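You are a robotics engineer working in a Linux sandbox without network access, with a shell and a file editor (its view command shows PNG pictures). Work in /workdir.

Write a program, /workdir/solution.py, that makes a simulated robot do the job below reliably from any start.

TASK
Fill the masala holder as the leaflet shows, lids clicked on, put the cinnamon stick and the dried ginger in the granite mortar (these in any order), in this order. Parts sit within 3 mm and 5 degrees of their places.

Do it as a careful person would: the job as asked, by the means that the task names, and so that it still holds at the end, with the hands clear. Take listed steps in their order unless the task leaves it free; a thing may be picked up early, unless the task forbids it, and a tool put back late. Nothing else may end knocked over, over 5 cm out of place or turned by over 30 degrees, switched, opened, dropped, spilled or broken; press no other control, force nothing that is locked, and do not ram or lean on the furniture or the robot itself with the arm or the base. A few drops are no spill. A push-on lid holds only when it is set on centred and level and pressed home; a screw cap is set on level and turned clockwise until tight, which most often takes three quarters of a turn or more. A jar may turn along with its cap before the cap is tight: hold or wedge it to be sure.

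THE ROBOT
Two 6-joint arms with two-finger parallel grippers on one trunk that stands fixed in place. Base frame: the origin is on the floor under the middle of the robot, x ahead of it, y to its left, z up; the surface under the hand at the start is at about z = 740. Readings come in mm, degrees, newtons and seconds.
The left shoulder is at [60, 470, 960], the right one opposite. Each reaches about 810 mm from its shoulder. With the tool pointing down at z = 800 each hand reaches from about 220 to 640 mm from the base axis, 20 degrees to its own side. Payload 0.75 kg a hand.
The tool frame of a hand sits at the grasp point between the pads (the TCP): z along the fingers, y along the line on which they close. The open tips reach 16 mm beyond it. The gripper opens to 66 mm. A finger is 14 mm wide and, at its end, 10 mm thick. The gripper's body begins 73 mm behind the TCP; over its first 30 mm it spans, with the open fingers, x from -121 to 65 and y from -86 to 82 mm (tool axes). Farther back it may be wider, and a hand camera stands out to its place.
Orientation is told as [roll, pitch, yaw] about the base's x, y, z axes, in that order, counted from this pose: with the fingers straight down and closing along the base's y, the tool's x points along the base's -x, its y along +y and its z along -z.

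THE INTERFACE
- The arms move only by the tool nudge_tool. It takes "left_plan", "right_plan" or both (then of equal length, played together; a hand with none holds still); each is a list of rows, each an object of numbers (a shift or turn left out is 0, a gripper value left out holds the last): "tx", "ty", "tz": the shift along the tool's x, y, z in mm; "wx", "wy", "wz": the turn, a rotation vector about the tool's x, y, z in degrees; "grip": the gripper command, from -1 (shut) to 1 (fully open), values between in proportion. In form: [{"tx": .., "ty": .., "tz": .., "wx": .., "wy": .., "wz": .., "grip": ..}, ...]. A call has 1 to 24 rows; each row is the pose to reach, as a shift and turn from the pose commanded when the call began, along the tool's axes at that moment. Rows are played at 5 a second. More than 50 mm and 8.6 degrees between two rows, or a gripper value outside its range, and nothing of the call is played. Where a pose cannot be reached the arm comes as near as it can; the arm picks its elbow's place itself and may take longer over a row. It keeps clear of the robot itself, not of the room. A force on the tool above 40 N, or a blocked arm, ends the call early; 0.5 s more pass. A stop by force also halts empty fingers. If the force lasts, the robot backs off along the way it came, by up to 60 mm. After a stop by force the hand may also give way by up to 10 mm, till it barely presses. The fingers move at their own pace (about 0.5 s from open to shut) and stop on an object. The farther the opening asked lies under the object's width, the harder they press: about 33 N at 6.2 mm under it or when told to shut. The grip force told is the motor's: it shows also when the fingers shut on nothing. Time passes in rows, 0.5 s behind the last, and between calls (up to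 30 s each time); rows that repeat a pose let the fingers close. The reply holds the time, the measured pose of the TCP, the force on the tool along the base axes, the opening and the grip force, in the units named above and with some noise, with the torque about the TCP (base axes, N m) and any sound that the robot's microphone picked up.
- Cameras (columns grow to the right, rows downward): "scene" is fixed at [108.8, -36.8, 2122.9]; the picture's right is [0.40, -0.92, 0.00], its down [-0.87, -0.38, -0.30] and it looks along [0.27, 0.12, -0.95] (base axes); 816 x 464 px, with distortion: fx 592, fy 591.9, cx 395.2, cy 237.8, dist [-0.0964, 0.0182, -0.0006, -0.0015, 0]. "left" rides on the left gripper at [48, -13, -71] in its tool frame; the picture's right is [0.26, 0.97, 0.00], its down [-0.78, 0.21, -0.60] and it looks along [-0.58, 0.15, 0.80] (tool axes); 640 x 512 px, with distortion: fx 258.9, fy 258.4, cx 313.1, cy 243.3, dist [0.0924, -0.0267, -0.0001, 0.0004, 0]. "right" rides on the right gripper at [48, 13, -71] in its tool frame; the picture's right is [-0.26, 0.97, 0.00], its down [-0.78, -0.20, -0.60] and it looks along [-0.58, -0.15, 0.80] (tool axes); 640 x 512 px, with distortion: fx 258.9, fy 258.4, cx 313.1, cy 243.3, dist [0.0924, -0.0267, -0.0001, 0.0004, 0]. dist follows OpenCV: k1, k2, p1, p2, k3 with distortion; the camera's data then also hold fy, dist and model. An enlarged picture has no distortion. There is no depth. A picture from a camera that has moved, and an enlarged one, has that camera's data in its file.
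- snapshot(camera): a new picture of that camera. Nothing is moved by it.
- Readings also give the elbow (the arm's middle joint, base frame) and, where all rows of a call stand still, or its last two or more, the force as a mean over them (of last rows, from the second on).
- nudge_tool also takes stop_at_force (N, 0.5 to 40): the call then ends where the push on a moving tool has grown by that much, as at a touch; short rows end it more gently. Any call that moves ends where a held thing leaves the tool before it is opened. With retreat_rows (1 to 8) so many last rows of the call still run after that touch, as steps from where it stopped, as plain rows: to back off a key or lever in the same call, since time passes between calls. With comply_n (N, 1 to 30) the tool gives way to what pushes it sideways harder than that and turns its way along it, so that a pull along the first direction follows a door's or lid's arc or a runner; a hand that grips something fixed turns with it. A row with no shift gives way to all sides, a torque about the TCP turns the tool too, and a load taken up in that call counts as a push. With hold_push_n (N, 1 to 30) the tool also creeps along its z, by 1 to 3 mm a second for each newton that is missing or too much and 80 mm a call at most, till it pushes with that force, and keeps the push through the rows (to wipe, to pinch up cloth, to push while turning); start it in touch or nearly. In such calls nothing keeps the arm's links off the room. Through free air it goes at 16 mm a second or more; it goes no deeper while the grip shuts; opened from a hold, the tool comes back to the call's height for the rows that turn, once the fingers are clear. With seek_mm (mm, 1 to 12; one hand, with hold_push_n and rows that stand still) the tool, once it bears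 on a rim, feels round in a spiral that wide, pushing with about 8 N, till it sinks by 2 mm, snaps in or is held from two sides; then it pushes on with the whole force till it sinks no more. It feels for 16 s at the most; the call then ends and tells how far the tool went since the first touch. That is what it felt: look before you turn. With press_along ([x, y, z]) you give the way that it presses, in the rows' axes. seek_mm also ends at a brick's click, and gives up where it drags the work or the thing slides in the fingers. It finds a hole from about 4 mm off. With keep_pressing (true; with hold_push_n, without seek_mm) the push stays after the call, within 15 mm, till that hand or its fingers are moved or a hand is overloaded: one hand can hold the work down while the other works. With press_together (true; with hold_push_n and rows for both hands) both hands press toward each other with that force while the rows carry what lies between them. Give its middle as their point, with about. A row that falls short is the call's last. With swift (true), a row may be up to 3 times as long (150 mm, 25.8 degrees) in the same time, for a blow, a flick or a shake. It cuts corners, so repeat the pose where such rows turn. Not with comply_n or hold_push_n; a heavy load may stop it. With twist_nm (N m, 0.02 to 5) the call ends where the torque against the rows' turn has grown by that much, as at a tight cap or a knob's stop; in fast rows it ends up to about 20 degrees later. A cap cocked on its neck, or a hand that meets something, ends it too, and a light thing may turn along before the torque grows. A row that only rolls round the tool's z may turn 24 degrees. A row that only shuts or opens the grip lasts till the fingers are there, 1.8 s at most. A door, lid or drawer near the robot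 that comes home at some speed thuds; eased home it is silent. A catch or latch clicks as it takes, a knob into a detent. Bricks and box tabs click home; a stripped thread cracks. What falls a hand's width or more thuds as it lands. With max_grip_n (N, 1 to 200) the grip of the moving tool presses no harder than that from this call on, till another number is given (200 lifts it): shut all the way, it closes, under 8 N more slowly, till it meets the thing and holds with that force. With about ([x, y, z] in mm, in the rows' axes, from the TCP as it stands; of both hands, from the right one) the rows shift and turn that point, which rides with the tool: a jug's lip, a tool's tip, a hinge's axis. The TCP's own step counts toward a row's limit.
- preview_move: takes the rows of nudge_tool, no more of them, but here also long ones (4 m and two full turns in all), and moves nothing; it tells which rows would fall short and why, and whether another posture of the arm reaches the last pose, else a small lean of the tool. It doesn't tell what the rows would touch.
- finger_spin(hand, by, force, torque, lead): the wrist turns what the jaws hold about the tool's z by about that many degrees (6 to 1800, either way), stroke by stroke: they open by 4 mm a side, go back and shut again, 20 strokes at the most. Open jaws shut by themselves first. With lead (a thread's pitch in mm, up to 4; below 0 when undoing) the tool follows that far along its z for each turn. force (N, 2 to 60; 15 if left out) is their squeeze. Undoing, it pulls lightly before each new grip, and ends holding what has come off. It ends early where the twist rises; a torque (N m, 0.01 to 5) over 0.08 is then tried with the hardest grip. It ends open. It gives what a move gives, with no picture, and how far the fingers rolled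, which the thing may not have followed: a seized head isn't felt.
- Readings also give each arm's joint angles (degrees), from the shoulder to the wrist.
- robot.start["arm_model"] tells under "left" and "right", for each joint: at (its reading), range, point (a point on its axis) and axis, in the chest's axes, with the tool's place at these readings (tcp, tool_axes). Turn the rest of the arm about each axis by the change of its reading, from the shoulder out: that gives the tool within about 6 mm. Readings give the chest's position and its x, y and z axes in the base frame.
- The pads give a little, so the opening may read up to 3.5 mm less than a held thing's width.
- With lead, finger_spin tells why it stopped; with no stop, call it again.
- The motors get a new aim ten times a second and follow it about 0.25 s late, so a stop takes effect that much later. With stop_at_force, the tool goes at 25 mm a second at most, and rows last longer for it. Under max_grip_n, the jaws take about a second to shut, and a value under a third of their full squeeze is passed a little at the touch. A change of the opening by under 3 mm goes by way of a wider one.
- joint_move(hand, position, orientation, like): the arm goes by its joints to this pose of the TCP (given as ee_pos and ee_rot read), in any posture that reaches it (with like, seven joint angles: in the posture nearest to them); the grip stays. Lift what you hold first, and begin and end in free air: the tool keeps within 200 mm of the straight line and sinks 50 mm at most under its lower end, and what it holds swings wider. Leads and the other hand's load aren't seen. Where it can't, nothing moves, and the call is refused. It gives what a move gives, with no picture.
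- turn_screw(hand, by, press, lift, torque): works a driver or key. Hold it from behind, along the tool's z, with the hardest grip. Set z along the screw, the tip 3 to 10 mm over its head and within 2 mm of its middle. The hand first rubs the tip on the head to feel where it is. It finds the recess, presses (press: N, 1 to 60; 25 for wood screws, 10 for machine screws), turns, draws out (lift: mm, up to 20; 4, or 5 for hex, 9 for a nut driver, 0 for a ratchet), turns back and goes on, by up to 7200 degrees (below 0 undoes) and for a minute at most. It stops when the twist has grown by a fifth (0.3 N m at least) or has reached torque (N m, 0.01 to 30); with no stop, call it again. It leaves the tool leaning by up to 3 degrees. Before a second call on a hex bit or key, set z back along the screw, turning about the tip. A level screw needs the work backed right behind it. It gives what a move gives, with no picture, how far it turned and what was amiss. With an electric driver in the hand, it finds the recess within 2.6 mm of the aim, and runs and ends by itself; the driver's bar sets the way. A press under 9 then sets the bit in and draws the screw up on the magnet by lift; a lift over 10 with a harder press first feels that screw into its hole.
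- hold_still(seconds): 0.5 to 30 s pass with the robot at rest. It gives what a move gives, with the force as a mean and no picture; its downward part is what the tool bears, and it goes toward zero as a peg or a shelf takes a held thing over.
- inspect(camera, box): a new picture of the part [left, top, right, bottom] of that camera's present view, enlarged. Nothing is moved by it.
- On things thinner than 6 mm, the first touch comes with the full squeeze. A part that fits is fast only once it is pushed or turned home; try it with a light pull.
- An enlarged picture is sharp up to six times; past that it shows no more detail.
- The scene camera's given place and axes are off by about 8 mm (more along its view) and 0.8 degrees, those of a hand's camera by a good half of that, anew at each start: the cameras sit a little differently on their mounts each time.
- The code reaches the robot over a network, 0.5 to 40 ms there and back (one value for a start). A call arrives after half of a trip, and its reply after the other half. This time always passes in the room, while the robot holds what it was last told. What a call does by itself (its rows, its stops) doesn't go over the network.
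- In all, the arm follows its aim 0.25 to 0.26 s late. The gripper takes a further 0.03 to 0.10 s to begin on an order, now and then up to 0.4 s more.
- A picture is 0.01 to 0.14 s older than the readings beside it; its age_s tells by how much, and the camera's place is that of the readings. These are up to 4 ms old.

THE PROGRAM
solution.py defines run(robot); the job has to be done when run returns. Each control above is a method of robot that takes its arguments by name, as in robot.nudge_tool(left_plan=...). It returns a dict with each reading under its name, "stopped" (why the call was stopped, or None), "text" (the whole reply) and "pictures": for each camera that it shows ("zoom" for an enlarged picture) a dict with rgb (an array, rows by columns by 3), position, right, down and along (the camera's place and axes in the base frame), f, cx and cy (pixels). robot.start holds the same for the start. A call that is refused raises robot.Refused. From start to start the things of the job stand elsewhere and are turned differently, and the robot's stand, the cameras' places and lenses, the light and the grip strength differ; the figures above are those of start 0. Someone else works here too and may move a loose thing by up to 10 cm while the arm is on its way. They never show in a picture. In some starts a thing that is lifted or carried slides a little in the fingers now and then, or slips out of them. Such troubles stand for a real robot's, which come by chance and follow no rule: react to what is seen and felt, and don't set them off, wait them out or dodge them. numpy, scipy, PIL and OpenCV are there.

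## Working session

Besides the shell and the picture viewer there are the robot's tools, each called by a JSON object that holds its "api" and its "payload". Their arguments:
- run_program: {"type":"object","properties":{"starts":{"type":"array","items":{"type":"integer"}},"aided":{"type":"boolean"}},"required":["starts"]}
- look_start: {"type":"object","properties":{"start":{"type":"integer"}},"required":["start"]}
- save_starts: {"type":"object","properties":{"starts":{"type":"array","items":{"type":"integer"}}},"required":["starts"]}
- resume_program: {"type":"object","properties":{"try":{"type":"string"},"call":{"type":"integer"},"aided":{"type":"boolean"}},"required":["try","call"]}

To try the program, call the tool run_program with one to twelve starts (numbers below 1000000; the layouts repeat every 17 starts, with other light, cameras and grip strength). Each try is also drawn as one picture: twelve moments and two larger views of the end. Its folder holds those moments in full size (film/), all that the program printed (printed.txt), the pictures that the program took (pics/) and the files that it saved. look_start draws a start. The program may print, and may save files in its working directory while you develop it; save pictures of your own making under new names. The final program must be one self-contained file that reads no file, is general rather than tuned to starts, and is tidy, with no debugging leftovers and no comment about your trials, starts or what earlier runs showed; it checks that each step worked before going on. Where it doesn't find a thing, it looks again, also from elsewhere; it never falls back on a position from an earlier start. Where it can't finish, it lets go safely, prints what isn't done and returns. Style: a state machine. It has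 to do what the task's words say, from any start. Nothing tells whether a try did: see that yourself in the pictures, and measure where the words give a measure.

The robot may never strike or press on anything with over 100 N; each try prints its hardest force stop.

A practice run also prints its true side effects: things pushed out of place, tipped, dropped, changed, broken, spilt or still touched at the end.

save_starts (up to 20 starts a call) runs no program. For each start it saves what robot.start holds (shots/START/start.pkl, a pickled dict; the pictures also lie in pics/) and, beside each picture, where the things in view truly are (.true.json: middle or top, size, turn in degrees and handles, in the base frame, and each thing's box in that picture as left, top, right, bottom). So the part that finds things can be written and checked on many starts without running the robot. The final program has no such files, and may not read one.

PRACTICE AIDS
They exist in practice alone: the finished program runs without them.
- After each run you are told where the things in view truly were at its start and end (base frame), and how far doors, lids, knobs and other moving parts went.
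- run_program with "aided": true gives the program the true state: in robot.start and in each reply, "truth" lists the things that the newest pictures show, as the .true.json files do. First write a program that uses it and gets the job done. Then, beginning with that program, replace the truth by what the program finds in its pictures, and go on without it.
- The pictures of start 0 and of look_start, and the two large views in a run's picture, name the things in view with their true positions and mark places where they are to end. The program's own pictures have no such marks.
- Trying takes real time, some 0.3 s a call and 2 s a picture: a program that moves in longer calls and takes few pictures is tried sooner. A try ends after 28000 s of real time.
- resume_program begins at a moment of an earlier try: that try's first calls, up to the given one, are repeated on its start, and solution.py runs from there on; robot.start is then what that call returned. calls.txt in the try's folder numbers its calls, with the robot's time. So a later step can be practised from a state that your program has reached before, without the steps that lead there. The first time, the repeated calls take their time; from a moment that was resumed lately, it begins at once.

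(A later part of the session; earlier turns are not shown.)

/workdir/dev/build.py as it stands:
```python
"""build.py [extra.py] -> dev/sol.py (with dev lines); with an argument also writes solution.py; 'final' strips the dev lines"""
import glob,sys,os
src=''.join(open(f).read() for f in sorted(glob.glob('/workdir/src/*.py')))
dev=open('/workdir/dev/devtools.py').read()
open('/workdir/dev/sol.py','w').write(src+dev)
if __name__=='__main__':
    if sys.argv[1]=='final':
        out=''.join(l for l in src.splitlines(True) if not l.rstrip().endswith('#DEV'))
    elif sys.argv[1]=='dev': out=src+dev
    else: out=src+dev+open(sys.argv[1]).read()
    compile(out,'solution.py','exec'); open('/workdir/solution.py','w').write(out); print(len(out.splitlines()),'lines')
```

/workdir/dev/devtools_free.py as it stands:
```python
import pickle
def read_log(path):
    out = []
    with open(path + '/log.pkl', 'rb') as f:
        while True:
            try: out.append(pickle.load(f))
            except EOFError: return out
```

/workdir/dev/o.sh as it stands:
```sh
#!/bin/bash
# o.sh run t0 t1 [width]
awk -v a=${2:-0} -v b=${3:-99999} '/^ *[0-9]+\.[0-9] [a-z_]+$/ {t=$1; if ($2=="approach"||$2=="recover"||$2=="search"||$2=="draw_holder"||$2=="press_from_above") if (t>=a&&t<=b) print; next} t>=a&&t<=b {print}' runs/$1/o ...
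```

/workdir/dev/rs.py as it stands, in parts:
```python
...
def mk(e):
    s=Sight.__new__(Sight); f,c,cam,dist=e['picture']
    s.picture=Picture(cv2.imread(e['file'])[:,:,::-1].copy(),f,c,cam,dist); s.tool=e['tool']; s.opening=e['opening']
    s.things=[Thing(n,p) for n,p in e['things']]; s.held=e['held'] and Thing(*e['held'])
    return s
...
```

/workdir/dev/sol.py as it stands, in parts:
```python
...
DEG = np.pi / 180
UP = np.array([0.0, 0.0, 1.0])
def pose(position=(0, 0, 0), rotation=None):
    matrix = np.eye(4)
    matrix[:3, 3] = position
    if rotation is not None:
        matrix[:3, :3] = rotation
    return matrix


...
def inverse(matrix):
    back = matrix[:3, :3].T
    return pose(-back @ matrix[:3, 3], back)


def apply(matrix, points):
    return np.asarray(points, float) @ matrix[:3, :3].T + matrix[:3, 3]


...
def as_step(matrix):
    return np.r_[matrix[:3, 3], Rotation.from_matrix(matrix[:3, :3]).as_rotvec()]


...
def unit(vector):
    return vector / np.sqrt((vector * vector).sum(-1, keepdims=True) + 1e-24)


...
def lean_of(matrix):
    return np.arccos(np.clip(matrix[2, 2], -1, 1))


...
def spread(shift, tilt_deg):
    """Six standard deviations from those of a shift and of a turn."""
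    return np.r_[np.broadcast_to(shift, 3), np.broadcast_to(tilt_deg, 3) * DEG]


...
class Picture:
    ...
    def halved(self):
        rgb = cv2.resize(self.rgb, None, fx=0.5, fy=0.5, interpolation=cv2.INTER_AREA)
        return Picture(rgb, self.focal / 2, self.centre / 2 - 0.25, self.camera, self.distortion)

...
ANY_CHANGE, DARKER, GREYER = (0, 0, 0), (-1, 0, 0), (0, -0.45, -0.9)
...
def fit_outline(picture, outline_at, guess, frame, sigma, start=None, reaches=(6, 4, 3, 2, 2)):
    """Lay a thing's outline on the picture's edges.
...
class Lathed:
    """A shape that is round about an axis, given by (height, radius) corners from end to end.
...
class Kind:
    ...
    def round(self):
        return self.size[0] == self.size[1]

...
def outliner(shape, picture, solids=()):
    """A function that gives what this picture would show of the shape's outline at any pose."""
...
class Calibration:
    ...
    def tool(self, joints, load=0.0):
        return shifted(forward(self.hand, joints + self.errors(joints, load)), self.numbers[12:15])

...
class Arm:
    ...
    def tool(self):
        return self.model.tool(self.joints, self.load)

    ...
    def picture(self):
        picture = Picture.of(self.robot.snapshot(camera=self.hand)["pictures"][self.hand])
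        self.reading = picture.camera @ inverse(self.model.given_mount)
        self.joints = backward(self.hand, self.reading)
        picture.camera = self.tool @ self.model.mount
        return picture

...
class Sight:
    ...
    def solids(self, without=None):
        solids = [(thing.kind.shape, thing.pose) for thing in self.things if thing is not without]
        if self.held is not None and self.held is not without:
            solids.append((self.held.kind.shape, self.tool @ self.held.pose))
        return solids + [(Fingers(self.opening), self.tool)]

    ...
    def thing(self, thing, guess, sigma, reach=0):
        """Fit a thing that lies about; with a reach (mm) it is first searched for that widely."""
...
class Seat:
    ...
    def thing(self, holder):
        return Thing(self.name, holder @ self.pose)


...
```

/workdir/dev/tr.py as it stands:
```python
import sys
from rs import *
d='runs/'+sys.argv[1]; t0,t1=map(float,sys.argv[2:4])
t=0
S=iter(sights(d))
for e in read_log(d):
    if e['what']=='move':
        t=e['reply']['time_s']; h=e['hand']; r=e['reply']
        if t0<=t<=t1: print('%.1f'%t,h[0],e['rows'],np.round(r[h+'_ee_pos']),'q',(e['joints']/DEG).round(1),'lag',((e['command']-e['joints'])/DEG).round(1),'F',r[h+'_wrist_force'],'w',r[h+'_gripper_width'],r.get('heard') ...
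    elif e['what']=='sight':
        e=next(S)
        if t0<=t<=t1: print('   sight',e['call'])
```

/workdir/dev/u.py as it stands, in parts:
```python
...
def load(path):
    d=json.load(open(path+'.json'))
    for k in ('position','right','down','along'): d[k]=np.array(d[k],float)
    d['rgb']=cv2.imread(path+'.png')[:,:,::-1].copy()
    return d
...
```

```bash
cd /workdir && dev/o.sh 016_start8 480 9999 150; ./py dev/tr.py 016_start8 590 660 | cut -c1-190
```

```text
 in hand [ 0.9 -0.23 -0.74 -0.2 -1.03 -0.01] support 0.89 69 width 50.3
 down [ 0.89 -2.4 1.51] [-2.5, 3.4, 4.5]
 164 holder [503.94 -40.81] -89.9 mor(472,-336,746/0) lid(488,192,746/0) lid(337,72,746/0) pes(577,-323,746/0) sco(352,-224,746/0) cin(377,195,746/
 lid right to lid on the pepper tin tilt 16 effort 2.3
 497.6 approach
 found [ 0.65 -0.27 1.49] lean 0.1 (0.0) yaw -0.0 support 0.95 74
 found [ 0.26 0.32 -0.64] lean 0.2 (0.1) yaw -0.0 support 0.96 75
 at [-1.36 -0.29 -0.72] dz 1.1 q2 54.2 q5 49.3
 width 50.0 33.5
 in hand [ 2.78 -1.26 -0.81 -0.4 -2.65 -0.02] support 0.72 52 width 50.0
 holder [ 0.14 -0.36 0.32 -0.14 0.1 0.19] support 0.99 180
 tin [1.08 0.02 0.18] support 0.85 92
 trimmed [-0.1 -0.1 17.7] 0.1 [-6.2, -3.9, -0.3] []
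 entered [1.3 0.9 7.8] 0.2 [1.2, 0.9, 1.3] []
 feel [0. 0.] [-0.4 -0.4 1.6] 0.3 [-1.0, -1.3, 0.1] []
 down [-0.4 -0.6 0.7] 0.3 [1.5, 0.7, -0.2] []
 press [ 0.4 -0.26 -1.66] [3.3, 1.7, 3.6] []
 press [ 0.12 -0.72 -0.84] [1.7, 0.9, 4.3] []
 press [-0.44 -0.97 -0.96] [3.3, 2.2, 6.1] []
 press [-0.82 -1.43 -2.63] [2.9, 3.0, 7.7] ['snap']
 check [-0.63 -0.04 0.58] lean 1.2 yaw 127.4 support 0.96 75 holder 0.98 176 ['snap']
 178 holder [502.58 -41.71] -90.1 mor(472,-336,746/0) lid(488,192,746/0) pes(577,-323,746/0) sco(352,-224,746/0) cin(377,195,746/0) gin(361,-64,746
 lid left to None tilt 8 effort 5.5
 536.5 approach
 found [ 1.78 -0.42 2.05] lean 0.1 (0.0) yaw -0.0 support 0.88 69
 found [-0.36 0.03 -0.33] lean 0.1 (0.1) yaw -0.0 support 0.95 74
 at [-0.3 -0.93 -0.6 ] dz 0.6 q2 43.4 q5 49.4
 width 50.2 32.7
 in hand [ 1.12 -0.06 0.13 0.69 -1.09 0.02] support 0.78 60 width 50.2
 down [ 1.34 -2.04 1.31] [-4.0, 4.4, 2.2]
 190 holder [502.58 -41.71] -90.1 mor(472,-336,746/0) lid(338,10,746/0) pes(577,-323,746/0) sco(352,-224,746/0) cin(377,195,746/0) gin(361,-64,746/
 lid right to lid on the tea tin tilt 8 effort 1.7
 567.9 approach
 found [ 0.88 -0. 1.25] lean 0.1 (0.0) yaw -0.0 support 0.96 75
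 found [-0.05 0.8 -0.55] lean 0.2 (0.1) yaw -0.0 support 0.97 76
 at [-0.53 0.24 -1.66] dz 1.7 q2 48.2 q5 51.7
 width 50.7 32.9
 in hand [ 2.42 -1.13 -0.49 -0.55 -2.13 0. ] support 0.87 67 width 50.7
 holder [ 0.42 -0.5 0.66 -0.06 -0.05 0.09] support 0.97 164
 tin [-0.25 -0.52 -0.26] support 0.82 85
 trimmed [-0. -0.2 16.7] 0.2 [-4.4, -2.2, 0.2] []
 entered [1.2 0.5 6.2] 0.2 [0.8, 0.7, 0.4] []
 down [ 0.5 0.1 -0.6] 0.2 [3.7, 0.4, 3.8] []
 press [ 1.15 0.1 -2.93] [1.9, 0.1, 6.8] ['snap']
 check [ 1.02 -1.84 -0.21] lean 1.4 yaw 121.3 support 0.95 74 holder 0.98 178 ['snap']
 204 holder [502.55 -41.71] -90.1 mor(472,-336,746/0) pes(577,-323,746/0) sco(352,-224,746/0) cin(377,195,746/0) gin(361,-64,746/0)
 mortar right to mortar in its recess tilt 16 effort 1.3
 605.2 approach
 found [-0.06 0.1 -0.49] lean 0.2 (0.0) yaw 0.0 support 0.74 102
 found [0.38 0.24 0.07] lean 0.4 (0.2) yaw -0.0 support 0.64 79
 at [ 0.27 -0.67 -0.42] dz 0.3 q2 24.3 q5 27.5
 width 11.8 33.2
 in hand [-0.93 -0.23 1.07 -1.29 1.22 0.02] support 0.48 34 width 11.8
 holder [ 0.87 -0.15 -0.73 -0.02 -0.01 -0.03] support 1.00 9
 holder [ 1.23 0.1 -0.21 -0. -0. -0.16] support 0.96 23
 trimmed [ 0.1 0.4 10.6] 0.2 [-0.2, -0.2, -3.5] []
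 entered [ 0.2 -0.4 -0. ] 0.1 [1.3, 0.4, -0.5] []
 down [ 0.3 -0.3 -0. ] 0.2 [0.6, 0.3, -1.6] []
 check [ 1.67 -1.22 1.76] lean 0.1 yaw 162.0 support 0.61 89 holder 0.77 55 []
 219 holder [502.57 -41.67] -90.1 pes(577,-323,746/0) sco(352,-224,746/0) cin(377,195,746/0) gin(361,-64,746/0)
 pestle right to pestle in its slot tilt 0 effort 4.9
 640.6 approach
 found [ 0.88 1.93 -0.99] lean 0.1 (0.0) yaw 0.4 support 0.83 107
 found [-0.1 0.42 0.28] lean 0.2 (0.1) yaw -0.1 support 0.86 111
 at [-0.75 -1.11 -1.76] dz 1.8 q2 50.8 q5 63.4
 width 25.7 33.0
 in hand [ 0.43 0.48 1.07 0. -0.24 -1.1 ] support 0.73 67 width 25.7
 holder [-0.12 0.08 0.29 -0.16 -0.06 0.1 ] support 0.94 197
 trimmed [ 0.7 -0.1 15.7] 0.5 [1.2, 1.2, -0.8] []
 entered [ 0.3 -0.5 3.4] 0.7 [1.2, 0.3, 0.2] []
 down [ 0.6 -0.4 2.9] 0.2 [-0.8, -1.9, 14.8] []
 check [ 2.49 -1. 3.91] lean 2.6 yaw 0.1 support 0.83 106 holder 0.94 284 []
 233 holder [502.62 -41.71] -90.1 sco(352,-224,746/0) cin(377,195,746/0) gin(361,-64,746/0)
 scoop right to scoop in its slot tilt 0 effort 4.6
 675.2 approach
 found [0.57 1.47 1.13] lean 0.1 (0.0) yaw -0.8 support 0.78 82
 found [ 0.17 -0.06 -0.21] lean 0.2 (0.1) yaw 0.1 support 0.84 86
 at [ 0.05 -0.94 -1.07] dz 1.1 q2 25.5 q5 38.6
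 width 25.0 33.0
 in hand [ 0.66 0.74 -0.53 -0.44 1.09 0.01] support 0.94 79 width 25.0
 holder [-0.35 0.16 0.07 0.05 0.02 0.13] support 0.86 94
 trimmed [ 0.2 0.4 18. ] 0.4 [-0.8, -0.6, 0.2] []
 entered [-0.5 -0.1 6. ] 0.6 [1.5, 1.3, 1.2] []
 down [-0.1 -0.4 3.6] 0.3 [-2.7, -3.1, 16.7] []
 check [ 1.53 -1.39 -0.39] lean 2.1 yaw 0.2 support 1.00 104 holder 0.83 163 []
 shows scoop in its slot scoop 0.00 [ 0.04 -0.41]
 not shown scoop in its slot True 0
 247 holder [502.63 -41.71] -90.1 cin(377,195,746/0) gin(361,-64,746/0)
 ginger right to ginger in the mortar tilt 16 effort 6.9
 715.8 approach
 found [1.09 0.48 0.52] lean 0.0 (0.0) yaw 1.3 support 0.83 44
 found [0.21 0.29 0.24] lean 0.0 (0.0) yaw 0.3 support 0.81 46
 at [ 0.9 -0.63 -0.6 ] dz 0.3 q2 37.7 q5 34.6
 width 15.7 33.4
 in hand [-0.12 -0.29 0.88 0.02 -3.78 -0.04] support 0.80 25 width 15.7
 holder [ 0.18 0.8 -0.14 -0.05 0.04 0.19] support 0.92 57
 down [ 0.08 -0.05 -2.1 ] [-5.4, -5.8, 0.9]
 shows scoop in its slot scoop 0.00 [ 0.01 -0.45]
 shows ginger in the mortar 632
 not shown scoop in its slot True 0
 260 holder [502.64 -41.73] -90.1 cin(377,195,746/0)
 cinnamon left to cinnamon in the mortar tilt 8 effort 3.2
 747.3 approach
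 found [ 3.33 -1.02 1.11] lean 0.0 (0.0) yaw -0.1 support 1.00 64
 found [-0.27 0.03 0.48] lean 0.1 (0.0) yaw 0.1 support 1.00 64
 at [0.97 1.08 0.66] dz -0.8 q2 34.3 q5 47.6
 width 13.3 33.4
 in hand [ 0.55 -0.31 -0.75 -0.01 -1.16 0.26] support 0.75 23 width 13.3
 holder [-0.04 -1.33 0.26 0.01 0. -0.32] support 0.93 27
 down [ 0.7 -0.15 0.7 ] [-3.6, 4.5, 3.2]
 shows scoop in its slot scoop 0.00 [ 0.5 -0.4]
 shows ginger in the mortar 400
 shows cinnamon in the mortar 357
 not shown scoop in its slot True 0
 273 holder [502.64 -41.72] -90.1 
590.6 r 4 [ 568. -168.  835.] q [29.6 52.5 49.4  3.4 71.5 -3.2] lag [-0.2 -0.1 -1.3  0.2  0.4 -0.1] F [-6.3, -4.2, -0.1] w 50.7  
591.4 r 1 [ 568. -168.  835.] q [29.6 52.5 49.4  3.5 71.5 -3.3] lag [-0.1 -0.1 -1.2  0.3  0.5 -0. ] F [-5.1, -1.5, 0.1] w 50.7  
592.1 r 1 [ 568. -168.  835.] q [29.6 52.5 49.4  3.6 71.5 -3.3] lag [-0.1 -0.1 -1.3  0.2  0.7  0. ] F [-3.8, -1.8, 0.2] w 50.7  
592.8 r 1 [ 567. -168.  835.] q [29.6 52.8 49.   3.7 72.1 -3.4] lag [-0.1 -0.4 -0.8  0.2  0.3  0. ] F [-4.4, -2.2, 0.2] w 50.7  
594.3 r 5 [ 568. -168.  824.] q [29.6 53.7 49.3  3.8 70.7 -3.5] lag [-0.1 -0.3 -0.3  0.1 -0.1  0.1] F [0.8, 0.7, 0.4] w 50.7  
595.4 r 3 [ 568. -168.  817.] q [29.7 54.  50.   3.3 69.7 -3.1] lag [ 0.2 -0.3  0.3  0.1 -0.4  0. ] F [3.7, 0.4, 3.8] w 50.7  
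596.1 r 1 [ 568. -168.  815.] q [29.7 54.  50.5  3.1 68.9 -3.1] lag [ 0.2  0.3  0.1  0.3  0.4 -0.1] F [1.9, 0.1, 6.8] w 50.5 snap 
597.0 r 2 [ 568. -168.  815.] q [29.7 54.  50.4  3.1 69.  -3.1] lag [ 0.1 -1.8 -0.5 -0.  -0.1  0. ] F [1.7, -0.2, 0.1] w 50.5  
598.1 r 2 [ 568. -168.  815.] q [29.9 53.9 50.6  2.9 68.8 -2.9] lag [-0.1 -1.7 -0.6  0.2  0.  -0.2] F [3.9, 2.3, -0.6] w 60.4  
599.9 r 6 [ 569. -166.  862.] q [29.9 51.3 46.6  2.9 75.1 -2.9] lag [ 0.  -3.4 -0.4  0.1 -0.1 -0. ] F [0.2, -0.5, -3.4] w 60.4  
   sight 488
605.2 r 23 [  60. -146. 1094.] q [ 89.9 -10.   94.8   0.1  89.8  -0. ] lag [ 0.4 -2.   0.3 -0.2  0.2  0.1] F [1.0, 3.1, 1.6] w 60.4  
611.5 r 21 [ 466. -305.  842.] q [ 23.2  18.6 110.9  -3.9  34.7  19.3] lag [-0.1 -0.2  0.1 -0.3 -0.3  0.3] F [0.4, 0.0, 1.6] w 25.3  
   sight 500
612.7 r 3 [ 465. -304.  825.] q [ 23.2  20.8 111.7  -4.1  31.9  20. ] lag [-0.2 -0.1  0.2 -0.2 -0.6  0. ] F [0.6, 0.7, 1.5] w 25.3  
   sight 502
614.3 r 5 [ 466. -306.  798.] q [ 22.9  24.3 112.3  -4.5  27.5  20.1] lag [-0.  -0.1  0.3 -0.7 -0.7  0.9] F [1.6, 0.4, 1.8] w 25.3  
615.4 r 2 [ 467. -306.  798.] q [ 23.   24.4 112.5  -5.4  27.   21.6] lag [-0.1 -0.1  0.1  0.2 -0.1 -0.6] F [0.0, 0.7, 10.6] w 11.8  
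620.8 r 24 [451.   4. 875.] q [ 48.2  48.4  51.    7.7  64.9 -16.1] lag [ 0.3 -1.1 -0.9 -0.1 -0.1 -0.4] F [-5.1, -5.5, -5.4] w 11.8  
623.3 r 9 [416.  46. 832.] q [ 52.8  55.6  45.4   9.1  64.3 -22.7] lag [ 0.1 -0.7 -0.8  0.1 -0.  -0.2] F [0.6, 0.4, -4.2] w 11.8  
   sight 507
   sight 508
625.3 r 6 [413.  42. 851.] q [ 52.8  55.5  41.6   8.8  70.6 -21.8] lag [ 0.1 -6.3 -1.   0.   0.  -0.1] F [3.6, 4.3, -8.7] w 11.8  
   sight 510
628.9 r 15 [420.  45. 823.] q [ 51.9  55.8  47.1  11.   61.7 -23.6] lag [-0.2 -1.1  0.1  0.4 -0.8 -0.6] F [-0.1, 0.8, -0.4] w 11.8  
629.6 r 1 [421.  46. 822.] q [ 51.9  55.9  47.2  11.5  61.1 -24.1] lag [-0.2 -1.2  0.1  0.1 -1.1 -0.2] F [-3.5, -4.1, -2.5] w 11.9  
630.3 r 1 [423.  48. 822.] q [ 51.9  56.   47.1  11.5  60.5 -24. ] lag [-0.1 -1.3  0.1  0.1 -1.  -0.2] F [-0.2, -0.2, -3.5] w 11.8  
631.4 r 3 [423.  47. 811.] q [ 51.9  56.8  47.8  11.4  59.2 -24.2] lag [-0.1 -1.  -0.3  0.2 -0.3 -0.2] F [1.3, 0.4, -0.5] w 11.8  
632.3 r 2 [423.  47. 811.] q [ 51.8  56.8  47.7  11.5  59.2 -24.3] lag [ 0.1 -2.4  0.5  0.  -0.7 -0.3] F [0.6, 0.3, -1.6] w 11.8  
633.2 r 2 [423.  47. 811.] q [ 51.9  56.7  47.8  11.4  59.2 -24.2] lag [ 0.  -2.  -0.6  0.  -0.  -0.1] F [-1.6, -2.3, -4.2] w 11.8  
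634.4 r 2 [423.  47. 811.] q [ 51.9  56.7  47.8  11.3  59.1 -24.2] lag [ 0.  -1.9 -0.6  0.2  0.  -0.1] F [-1.6, -2.0, -0.7] w 21.9  
636.1 r 6 [425.  48. 861.] q [ 51.9  53.4  44.8  10.6  64.6 -23.1] lag [ 0.  -3.2 -1.   0.1  0.4 -0.1] F [0.6, -0.4, -3.0] w 21.9  
   sight 520
640.6 r 19 [  60. -146. 1096.] q [ 90.  -10.1  94.6   0.1  89.8  -0. ] lag [ 0.3 -2.   0.5 -0.2  0.2  0.1] F [-0.2, 2.6, 1.1] w 21.9  
646.8 r 24 [ 572. -304.  848.] q [ 16.7  42.8  65.3   3.6  70.4 -74.3] lag [-0.1 -0.2 -0.8  0.   0.  -0.1] F [-5.3, -0.9, 0.1] w 41.7  
647.7 r 2 [ 581. -325.  840.] q [ 14.3  44.1  64.3   3.6  70.3 -76.8] lag [-0.1 -0.1 -1.   0.1 -0.1  0.1] F [-3.7, -2.4, 0.5] w 41.7  
   sight 533
649.4 r 5 [ 580. -322.  801.] q [ 14.7  47.6  65.5   3.6  66.  -76.8] lag [ 0.2 -0.1 -0.1 -0.1 -0.   0.2] F [1.2, 0.5, 1.4] w 41.7  
   sight 535
650.9 r 5 [ 582. -322.  773.] q [ 14.7  50.8  65.1   3.4  63.4 -76.5] lag [-0.  -0.4 -0.4 -0.1 -0.6  0. ] F [-4.9, -0.9, 1.1] w 41.7  
652.5 r 2 [ 583. -322.  773.] q [ 14.7  50.8  65.1   3.3  63.2 -76.5] lag [ 0.  -0.4 -0.4  0.  -0.4  0.1] F [-5.3, -1.4, 0.4] w 25.7  
657.9 r 24 [ 480. -117.  816.] q [ 38.9  48.3  61.    3.5  70.1 -52.2] lag [ 0.1 -0.4  0.   0.2 -0.3 -0.1] F [0.5, 0.7, -0.5] w 25.7  
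658.6 r 1 [ 480. -117.  808.] q [ 38.9  48.9  61.5   3.5  69.  -52.2] lag [ 0.1 -0.3 -0.1  0.2 -0.2 -0.1] F [0.6, -0.1, -0.6] w 25.7  
   sight 540
   sight 541
```

```bash
cd /workdir && dev/o.sh 016_start3 110 520 140 | grep -v "found\|trimmed\| holder \[[ -]*[0-9]\.\|^ at" | head -90
```

```text
 34 holder [492.63 15.96] -90.9 mor(467,-336,746/0) pep(362,387,746/0) clo(370,235,746/0) tea(353,156,746/0) car(330,70,746/0) lid(723,2
 lid left to None tilt 52 effort 18.0
 129.2 approach
 width 49.7 26.2
 in hand [-0.48 -0.2 4.03 -1.27 5.55 0.14] support 0.33 25 width 49.7
 down [ 0.85 -0.25 2.83] [-8.5, 2.4, 8.9]
 47 holder [492.63 15.95] -90.9 mor(467,-336,746/0) pep(362,387,746/0) clo(370,235,746/0) tea(353,156,746/0) car(330,70,746/0) lid(723,2
 pepper left to pepper tin in its well tilt 39 effort 6.2
 178.9 approach
 width 42.9 26.8
 STOP time_s: 198.1 | left_ee_pos: [445.3, 334.2, 802.1] | left_ee_rot: [-3.0, -35.8, -99.7] | left_wrist_force: [3.8, -0.1, -2.2] | left
SETBACK Stopped('stopped in row 15 (left hand): the held thing left the tool; the commanded pose is now the measured one')
 198.1 recover
 59 holder [492.62 15.96] -90.9 mor(467,-336,746/0) pep(424,385,746/0) clo(371,235,746/0) tea(353,156,746/0) car(330,71,746/0) lid(723,2
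 pepper left to pepper tin in its well tilt 39 effort 6.2
 208.7 approach
 width 42.5 26.9
 in hand [-7.06 0.21 -0.89 0.56 4.99 -0.06] support 0.23 36 width 42.5
 entered [ 2.8 -4.7 20.9] 1.4 [1.0, -0.6, 8.2] []
 feel [0. 0.] [-0.1 -0.8 17.5] 1.6 [1.6, -0.8, 6.3] []
 feel [0. 0.] [-3.1 4.5 3.3] 2.8 [-2.1, 2.3, 3.5] []
 down [0.6 0.2 2.9] 0.2 [-0.3, -0.9, 5.6] []
 check [ 5.88 -5.76 -1.05] lean 6.2 yaw 46.0 support 0.14 21 holder 0.86 96 []
 shows pepper tin in its well clove 0.00 [1.68 1.33]
 not shown pepper tin in its well False 0
 74 holder [492.34 12.67] -91.3 mor(467,-336,746/0) clo(371,235,746/0) tea(353,156,746/0) car(330,70,746/0) lid(723,261,740/0) lid(502,3
 256.1 search
 cardamom left to cardamom tin in its well tilt 24 effort 2.7
 282.9 approach
 width 42.8 26.3
 in hand [-0.16 -1.05 0.23 0.41 0.83 -0.01] support 0.71 103 width 42.8
 entered [-1.8 1.5 2.7] 1.0 [-2.4, 2.9, 1.9] []
 down [ 0.8 -0.1 -0.4] 0.2 [-3.5, 3.4, 2.0] []
 check [ 1.46 0.9 -0.7 ] lean 1.0 yaw 51.2 support 0.63 107 holder 0.71 121 []
 95 holder [491.83 13.02] -91.2 mor(467,-336,746/0) clo(370,235,746/0) tea(353,156,746/0) lid(723,261,740/0) lid(502,363,746/0) lid(521,
 tea right to tea tin in its well tilt 35 effort 6.2
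 322.3 approach
 width 43.0 27.1
 narrow 0.35 wide 0.46 [-0.69 -0.49 -0.23 -0.09 0.72 -0.02]
 in hand [ 0.71 2.1 -0.74 1.06 4.07 -0.07] support 0.54 83 width 43.0
 holder [10.86 19.89 -1.16 0.2 -0.05 -1.99] support 0.23 66
SETBACK Setback('the holder is not where it was')
 344.4 recover
 in hand [-0.59 -0.22 0.08 0.07 0.11 -0.01] support 0.54 83 width 43.0
 down [-0.11 -0.57 -0.59] [-3.1, -5.9, 3.9]
 111 holder [520.66 -3.73] -89.5 mor(467,-336,746/0) clo(370,235,746/0) tea(351,153,746/0) lid(723,261,740/0) lid(502,363,746/0) lid(521
 tea right to tea tin in its well tilt 35 effort 4.0
 363.0 approach
 width 42.9 27.0
 in hand [-0.2 1.8 0.25 0.05 0.35 0. ] support 0.73 106 width 42.9
 entered [ 0.6 -0.7 6.7] 0.7 [-0.8, 0.0, 0.0] []
 down [ 1.3 0. -0.5] 0.3 [0.8, 0.3, 1.4] []
 check [-0.15 0.76 -1.5 ] lean 0.5 yaw 132.8 support 0.72 116 holder 0.94 206 []
 126 holder [526.04 -5.83] -88.2 mor(467,-336,746/0) clo(370,235,746/0) lid(723,261,740/0) lid(502,363,746/0) lid(521,443,745/9) lid(566
 clove left to clove tin in its well tilt 16 effort 2.2
 401.8 approach
 width 42.6 26.9
 in hand [ 0.73 -0.89 0.45 0.64 0.02 -0. ] support 0.69 100 width 42.6
 entered [0.3 1. 2.7] 0.4 [1.8, -1.2, 1.2] []
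 down [ 0.2 0.5 -0.9] 0.2 [1.7, -0.6, 9.9] []
 check [-0.5 -3.61 -1.1 ] lean 3.7 yaw 54.4 support 0.70 118 holder 0.98 126 []
 141 holder [526.06 -5.82] -88.2 mor(467,-336,746/0) lid(723,261,740/0) lid(502,363,746/0) lid(521,443,745/9) lid(566,249,746/0) pes(560
SETBACK Setback('no way is seen to get the pepper tin in its well')
 437.5 recover
 151 holder [526.06 -5.82] -88.2 mor(467,-336,746/0) lid(723,261,740/0) lid(502,363,746/0) lid(521,443,745/9) lid(566,248,746/0) pes(560
 437.5 search
SETBACK Setback('no way is seen to get the pepper tin in its well')
 465.9 recover
 167 holder [526.06 -5.82] -88.2 mor(467,-336,746/0) lid(723,261,740/0) lid(502,363,746/0) lid(521,443,745/9) lid(566,249,746/0) pes(560
 473.2 search
SETBACK Setback('no way is seen to get the pepper tin in its well')
 500.4 recover
 183 holder [526.06 -5.82] -88.2 mor(467,-336,746/0) lid(723,261,740/0) lid(502,363,746/0) lid(521,443,745/9) lid(566,248,746/0) pes(560
 508.1 search
```

```bash
cd /workdir && ls -la /tmp/*.pkl /tmp/*.py 2>/dev/null | tail -20; cat > /tmp/t1.py <<'EOF'
from rs import *
M=pickle.load(open('/tmp/mortar.pkl','rb'))
print(len(M), type(M[0]))
for e in M[:40]:
    if isinstance(e,dict): print(e['file'], e['held'] and e['held'][0], e['opening'])
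    else: print([type(x) for x in e], e[0] if isinstance(e[0],str) else '')
EOF
./py /tmp/t1.py
```

```text
-rw-r--r-- 1 agent agent     1856 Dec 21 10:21 /tmp/b.py
-rw-r--r-- 1 agent agent     1857 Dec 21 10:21 /tmp/c.py
-rw-r--r-- 1 agent agent     1113 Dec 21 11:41 /tmp/d.py
-rw-r--r-- 1 agent agent     2284 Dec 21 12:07 /tmp/exp1.py
-rw-r--r-- 1 agent agent      187 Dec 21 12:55 /tmp/g.py
-rw-r--r-- 1 agent agent     1113 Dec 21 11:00 /tmp/h.py
-rw-r--r-- 1 agent agent   230028 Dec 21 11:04 /tmp/hfit.pkl
-rw-r--r-- 1 agent agent      665 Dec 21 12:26 /tmp/k.py
-rw-r--r-- 1 agent agent      975 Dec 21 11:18 /tmp/k2.py
-rw-r--r-- 1 agent agent      505 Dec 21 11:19 /tmp/k3.py
-rw-r--r-- 1 agent agent      557 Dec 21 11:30 /tmp/k4.py
-rw-r--r-- 1 agent agent      458 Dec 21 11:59 /tmp/k5.py
-rw-r--r-- 1 agent agent    89038 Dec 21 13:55 /tmp/mortar.pkl
-rw-r--r-- 1 agent agent      385 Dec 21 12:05 /tmp/ov.py
-rw-r--r-- 1 agent agent      204 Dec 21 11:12 /tmp/p.py
-rw-r--r-- 1 agent agent  4390903 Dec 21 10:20 /tmp/pnp.pkl
-rw-r--r-- 1 agent agent 82662445 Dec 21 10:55 /tmp/tops.pkl
-rw-r--r-- 1 agent agent     1756 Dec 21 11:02 /tmp/tune.py
-rw-r--r-- 1 agent agent      483 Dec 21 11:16 /tmp/v.py
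-rw-r--r-- 1 agent agent 27050448 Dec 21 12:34 /tmp/worlds.pkl
42 <class 'tuple'>
[<class 'str'>, <class 'dict'>, <class 'str'>] runs/015_start3
[<class 'str'>, <class 'dict'>, <class 'str'>] runs/015_start3
[<class 'str'>, <class 'dict'>, <class 'str'>] runs/015_start3
[<class 'str'>, <class 'dict'>, <class 'str'>] runs/015_start3
[<class 'str'>, <class 'dict'>, <class 'str'>] runs/015_start3
[<class 'str'>, <class 'dict'>, <class 'str'>] runs/016_start1
[<class 'str'>, <class 'dict'>, <class 'str'>] runs/016_start1
[<class 'str'>, <class 'dict'>, <class 'str'>] runs/016_start1
[<class 'str'>, <class 'dict'>, <class 'str'>] runs/016_start1
[<class 'str'>, <class 'dict'>, <class 'str'>] runs/016_start10
[<class 'str'>, <class 'dict'>, <class 'str'>] runs/016_start10
[<class 'str'>, <class 'dict'>, <class 'str'>] runs/016_start10
[<class 'str'>, <class 'dict'>, <class 'str'>] runs/016_start10
[<class 'str'>, <class 'dict'>, <class 'str'>] runs/016_start10
[<class 'str'>, <class 'dict'>, <class 'str'>] runs/016_start10
[<class 'str'>, <class 'dict'>, <class 'str'>] runs/016_start10
[<class 'str'>, <class 'dict'>, <class 'str'>] runs/016_start10
[<class 'str'>, <class 'dict'>, <class 'str'>] runs/016_start11
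[<class 'str'>, <class 'dict'>, <class 'str'>] runs/016_start11
[<class 'str'>, <class 'dict'>, <class 'str'>] runs/016_start11
[<class 'str'>, <class 'dict'>, <class 'str'>] runs/016_start11
[<class 'str'>, <class 'dict'>, <class 'str'>] runs/016_start13
[<class 'str'>, <class 'dict'>, <class 'str'>] runs/016_start13
[<class 'str'>, <class 'dict'>, <class 'str'>] runs/016_start13
[<class 'str'>, <class 'dict'>, <class 'str'>] runs/016_start13
[<class 'str'>, <class 'dict'>, <class 'str'>] runs/016_start13
[<class 'str'>, <class 'dict'>, <class 'str'>] runs/016_start13
[<class 'str'>, <class 'dict'>, <class 'str'>] runs/016_start13
[<class 'str'>, <class 'dict'>, <class 'str'>] runs/016_start13
[<class 'str'>, <class 'dict'>, <class 'str'>] runs/016_start13
[<class 'str'>, <class 'dict'>, <class 'str'>] runs/016_start13
[<class 'str'>, <class 'dict'>, <class 'str'>] runs/016_start13
[<class 'str'>, <class 'dict'>, <class 'str'>] runs/016_start13
[<class 'str'>, <class 'dict'>, <class 'str'>] runs/016_start13
[<class 'str'>, <class 'dict'>, <class 'str'>] runs/016_start13
[<class 'str'>, <class 'dict'>, <class 'str'>] runs/016_start13
[<class 'str'>, <class 'dict'>, <class 'str'>] runs/016_start13
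[<class 'str'>, <class 'dict'>, <class 'str'>] runs/016_start8
[<class 'str'>, <class 'dict'>, <class 'str'>] runs/016_start8
[<class 'str'>, <class 'dict'>, <class 'str'>] runs/016_start8
```

```bash
cd /workdir && cat > /tmp/t1.py <<'EOF'
from rs import *
M=pickle.load(open('/tmp/mortar.pkl','rb'))
for top in (52,54):
  d=top-52
  sh=Lathed([(0,0),(0.5,34),(16.2+d/2,34),(16.5+d/2,36.5),(20+d/2,41.5),(32.4+d,44.8),(38.3+d,44.6),(50.9+d,44.6),(51.9+d,43.6),(51.901+d,34.3),(51.902+d,0)],{9:DARKER})
  print('top',top)
  for d_,e,tag in M:
    if '016' not in d_ : continue
    s=mk(e); pic=s.picture.halved()
    if s.held:
        oa=outliner(sh,pic,s.solids(s.held)[-1:])
        pt=np.array([0,np.copysign(39.7,inverse(s.held.pose)[1,3]),45])
        pt=apply(inverse(s.held.pose),(0,0,0)); pt=np.r_[unit(pt[:2])*39.7,45]
        frame,guess=s.tool@pose(apply(s.held.pose,pt)),s.tool@s.held.pose
        fit=fit_outline(pic,oa,guess,frame,spread((4,1,4),(4,6,3)))
        st=as_step(inverse(frame)@fit.pose@inverse(guess)@frame)/spread(1,1)
        print(d_[5:],e['call'],tag,'held',st.round(1),'foot',(fit.pose-guess)[:3,3].round(1),'lean %.1f'%(lean_of(fit.pose)/DEG),'%.2f %d'%(fit.support,fit.count))
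    else:
        t=[t for t in s.things if t.name=='mortar']
        if not t: continue
        t=t[0]; oa=outliner(sh,pic,s.solids(t)); frame=pose(apply(t.pose,UP*54))
        fit=fit_outline(pic,oa,t.pose,frame,spread((5,5,3),(.5,.5,.01)))
        f0=s.thing(t,t.pose,spread((5,5,3),(.5,.5,.01)))
        print(d_[5:],e['call'],tag,'free',fit.pose[:3,3].round(1),'%.2f %d'%(fit.support,fit.count),' old',f0.pose[:3,3].round(1),'%.2f'%f0.support)
EOF
./py /tmp/t1.py | cut -c1-170
```

```text
top 52
016_start1 474 free free [ 450.4 -304.1  744.8] 0.28 46  old [ 450.2 -306.3  747.1] 0.11
016_start1 476 free free [ 455.7 -303.3  750.8] 0.81 117  old [ 455.1 -304.5  749.2] 0.54
016_start1 482 held held [ 0.1 -0.1  1.2  1.1 -3.3 -1.8] foot [ 2.3 -0.4 -2.1] lean 3.2 0.89 126
016_start1 492 free free [442.6  57.  756.8] 0.93 151  old [442.3  56.8 754.6] 0.64
016_start10 507 free free [ 331.5 -272.1  751.2] 0.91 136  old [ 331.3 -273.4  745.2] 0.32
016_start10 509 free free [ 331.8 -271.7  750.8] 0.82 111  old [ 331.7 -271.7  747.8] 0.60
016_start10 513 held held [ 1.1 -2.6 -2.9  1.1 -0.2  0.2] foot [ 1.4 -3.3  2.2] lean 1.6 0.83 68
016_start10 553 free free [431.2 -77.  759.2] 0.62 106  old [431.3 -77.4 756.7] 0.44
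016_start10 634 free free [430.5 -77.7 764.5] 0.66 106  old [429.2 -74.2 764.1] 0.14
016_start10 636 free free [424.4 -80.2 763.8] 0.91 138  old [423.9 -80.7 761.8] 0.66
016_start10 641 held held [ 1.3 -2.3 -1.4 -0.  -3.4  0.3] foot [ 2.6 -0.9  1.4] lean 2.6 0.81 71
016_start10 673 free free [428.  -77.8 758.9] 0.92 126  old [426.6 -79.2 757.4] 0.47
016_start11 515 free free [ 320.7 -267.1  751.5] 0.87 115  old [ 320.5 -266.8  749. ] 0.69
016_start11 517 free free [ 320.4 -266.6  751.7] 0.83 106  old [ 320.2 -266.4  749.1] 0.67
016_start11 522 held held [-1.1  1.1 -0.9  0.8 -0.1 -0.7] foot [0.2 0.5 0.6] lean 1.3 0.52 58
016_start11 536 free free [438.2  86.6 758.9] 0.90 129  old [437.6  85.7 756.7] 0.64
016_start13 443 free free [ 461.1 -229.2  750.6] 0.95 157  old [ 458.5 -230.4  746.9] 0.31
016_start13 445 free free [ 460.9 -229.   750.4] 0.93 152  old [ 460.7 -229.2  747.9] 0.67
016_start13 449 held held [-0.3  0.2 -0.6 -0.1 -0.3  0.1] foot [0.4 0.5 0.7] lean 0.2 0.88 120
016_start13 471 free free [ 435.9 -158.6  747.2] 0.85 173  old [ 436.2 -158.8  744.7] 0.55
016_start13 473 free free [ 435.3 -158.9  747. ] 0.83 202  old [ 435.1 -158.2  745.2] 0.60
016_start13 480 held held [ 1.  -2.1 -3.1 -0.2 -3.8  1.2] foot [ 1.  -1.1  2.4] lean 3.3 0.78 129
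016_start13 483 held held [-0.4 -1.3 -3.   0.5 -0.2  0.1] foot [-0.7 -2.   2.2] lean 2.5 0.81 134
016_start13 489 held held [-0.3 -1.3 -2.8  0.1 -0.5  0.3] foot [-1.5  0.6  2.4] lean 2.1 0.83 135
016_start13 511 free free [ 438.9 -156.2  750.2] 0.96 161  old [ 437.7 -157.4  748.6] 0.38
016_start13 513 free free [ 438.6 -155.9  750. ] 0.93 150  old [ 438.1 -156.2  747.5] 0.68
016_start13 517 held held [-0.8  0.3 -1.1  0.1 -0.6  0.4] foot [0.9 1.3 1.1] lean 0.4 0.89 124
016_start13 539 free free [344.3 -19.1 749.9] 0.94 167  old [344.2 -18.9 747.2] 0.81
016_start13 541 free free [344.3 -19.1 749.8] 0.90 157  old [344.1 -19.  747. ] 0.78
016_start13 546 held held [ 0.3  0.7 -0.9 -0.3  0.4 -0.6] foot [-0.4  0.8  0.7] lean 0.6 0.90 117
016_start13 549 held held [ 0.4  0.2 -1.   1.   1.2 -0.7] foot [-1.  -0.9  1.7] lean 1.4 0.91 119
016_start13 559 free free [576.5 439.9 757.5] 0.89 161  old [576.1 440.1 755.1] 0.68
016_start8 500 free free [ 471.6 -335.8  748. ] 0.93 178  old [ 471.5 -335.4  745.6] 0.75
016_start8 502 free free [ 471.7 -335.3  748.1] 0.85 165  old [ 471.9 -335.3  745.6] 0.64
016_start8 507 held held [ 0.2  1.3 -2.7  1.4  1.  -0.6] foot [-0.6 -1.4  3.6] lean 2.4 0.83 105
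016_start8 510 held held [-0.1  0.7 -2.8  0.1 -0.5  0.1] foot [-0.7 -0.   2.8] lean 4.1 0.83 106
016_start8 520 free free [456.3  41.3 758. ] 0.94 190  old [456.2  41.4 755.6] 0.62
top 54
016_start1 474 free free [ 451.9 -304.1  742.5] 0.32 51  old [ 450.2 -306.3  747.1] 0.11
016_start1 476 free free [ 455.6 -303.3  748.8] 0.80 122  old [ 455.1 -304.5  749.2] 0.54
016_start1 482 held held [ 0.4  0.1  1.9  1.5  0.3 -1.4] foot [-0.1 -1.5 -3.1] lean 2.8 0.58 77
016_start1 492 free free [442.6  57.  754.8] 0.93 151  old [442.3  56.8 754.6] 0.64
016_start10 507 free free [ 331.6 -272.1  749.2] 0.91 136  old [ 331.3 -273.4  745.2] 0.32
016_start10 509 free free [ 331.8 -271.7  748.9] 0.82 111  old [ 331.7 -271.7  747.8] 0.60
016_start10 513 held held [ 1.4 -2.3 -1.7  1.7 -0.8  0.1] foot [ 1.6 -3.3  0.6] lean 2.0 0.79 64
016_start10 553 free free [430.8 -76.7 762.1] 0.62 103  old [431.3 -77.4 756.7] 0.44
016_start10 634 free free [430.5 -77.7 768.8] 0.49 77  old [429.2 -74.2 764.1] 0.14
016_start10 636 free free [424.  -80.4 761.9] 0.90 137  old [423.9 -80.7 761.8] 0.66
016_start10 641 held held [ 1.2 -2.3  0.6 -0.  -3.4  0.3] foot [ 2.7 -0.8 -0.5] lean 2.6 0.81 71
016_start10 673 free free [428.  -77.8 756.9] 0.92 126  old [426.6 -79.2 757.4] 0.47
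016_start11 515 free free [ 320.7 -267.1  749.5] 0.87 115  old [ 320.5 -266.8  749. ] 0.69
016_start11 517 free free [ 320.4 -266.6  749.8] 0.82 105  old [ 320.2 -266.4  749.1] 0.67
016_start11 522 held held [-0.7  1.1  0.   1.2 -1.2 -0.9] foot [ 1.1  0.8 -0.7] lean 1.7 0.55 62
016_start11 536 free free [438.2  86.6 756.9] 0.90 129  old [437.6  85.7 756.7] 0.64
016_start13 443 free free [ 461.1 -229.2  748.6] 0.95 157  old [ 458.5 -230.4  746.9] 0.31
016_start13 445 free free [ 460.9 -229.   748.4] 0.93 152  old [ 460.7 -229.2  747.9] 0.67
016_start13 449 held held [-0.3  0.2  1.3  0.  -0.4  0.1] foot [ 0.5  0.5 -1.3] lean 0.3 0.88 121
016_start13 471 free free [ 436.  -158.6  745.2] 0.83 167  old [ 436.2 -158.8  744.7] 0.55
016_start13 473 free free [ 436.  -159.1  745. ] 0.85 203  old [ 435.1 -158.2  745.2] 0.60
016_start13 480 held held [ 0.6 -0.6 -1.2 -0.1 -4.4 -0. ] foot [2.1 0.3 0.9] lean 3.2 0.70 116
016_start13 483 held held [ 0.2 -0.5 -1.2  0.6 -1.   0.1] foot [ 0.4 -0.7  0.5] lean 3.1 0.73 122
016_start13 489 held held [ 0.4 -0.3 -1.2  0.5 -1.2  0.5] foot [-0.3 -0.4  0.7] lean 1.5 0.80 134
016_start13 511 free free [ 438.9 -156.3  748.3] 0.96 161  old [ 437.7 -157.4  748.6] 0.38
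016_start13 513 free free [ 438.6 -155.9  748. ] 0.93 151  old [ 438.1 -156.2  747.5] 0.68
016_start13 517 held held [-0.8  0.2  0.8  0.1 -0.7  0.5] foot [ 1.   1.3 -0.9] lean 0.4 0.88 124
016_start13 539 free free [344.3 -19.1 747.9] 0.94 167  old [344.2 -18.9 747.2] 0.81
016_start13 541 free free [344.3 -19.1 747.8] 0.90 157  old [344.1 -19.  747. ] 0.78
016_start13 546 held held [ 0.3  0.7  0.7 -0.5 -0.  -0.4] foot [-0.   1.1 -1.1] lean 0.6 0.91 120
016_start13 549 held held [ 0.3  0.2  0.5  0.8  0.6 -0.3] foot [-0.5 -0.5  0. ] lean 1.2 0.90 119
016_start13 559 free free [576.5 439.9 755.5] 0.89 161  old [576.1 440.1 755.1] 0.68
016_start8 500 free free [ 471.8 -335.9  745.9] 0.94 189  old [ 471.5 -335.4  745.6] 0.75
016_start8 502 free free [ 472.2 -335.6  746. ] 0.87 168  old [ 471.9 -335.3  745.6] 0.64
016_start8 507 held held [ 0.4  1.  -0.7  1.5  0.2 -0.5] foot [ 0.1 -0.7  1.7] lean 1.9 0.81 105
016_start8 510 held held [ 0.4  0.5 -0.8  0.2 -1.2 -0.1] foot [-0.2  0.5  0.8] lean 3.5 0.78 102
016_start8 520 free free [456.5  41.4 756. ] 0.92 190  old [456.2  41.4 755.6] 0.62
```

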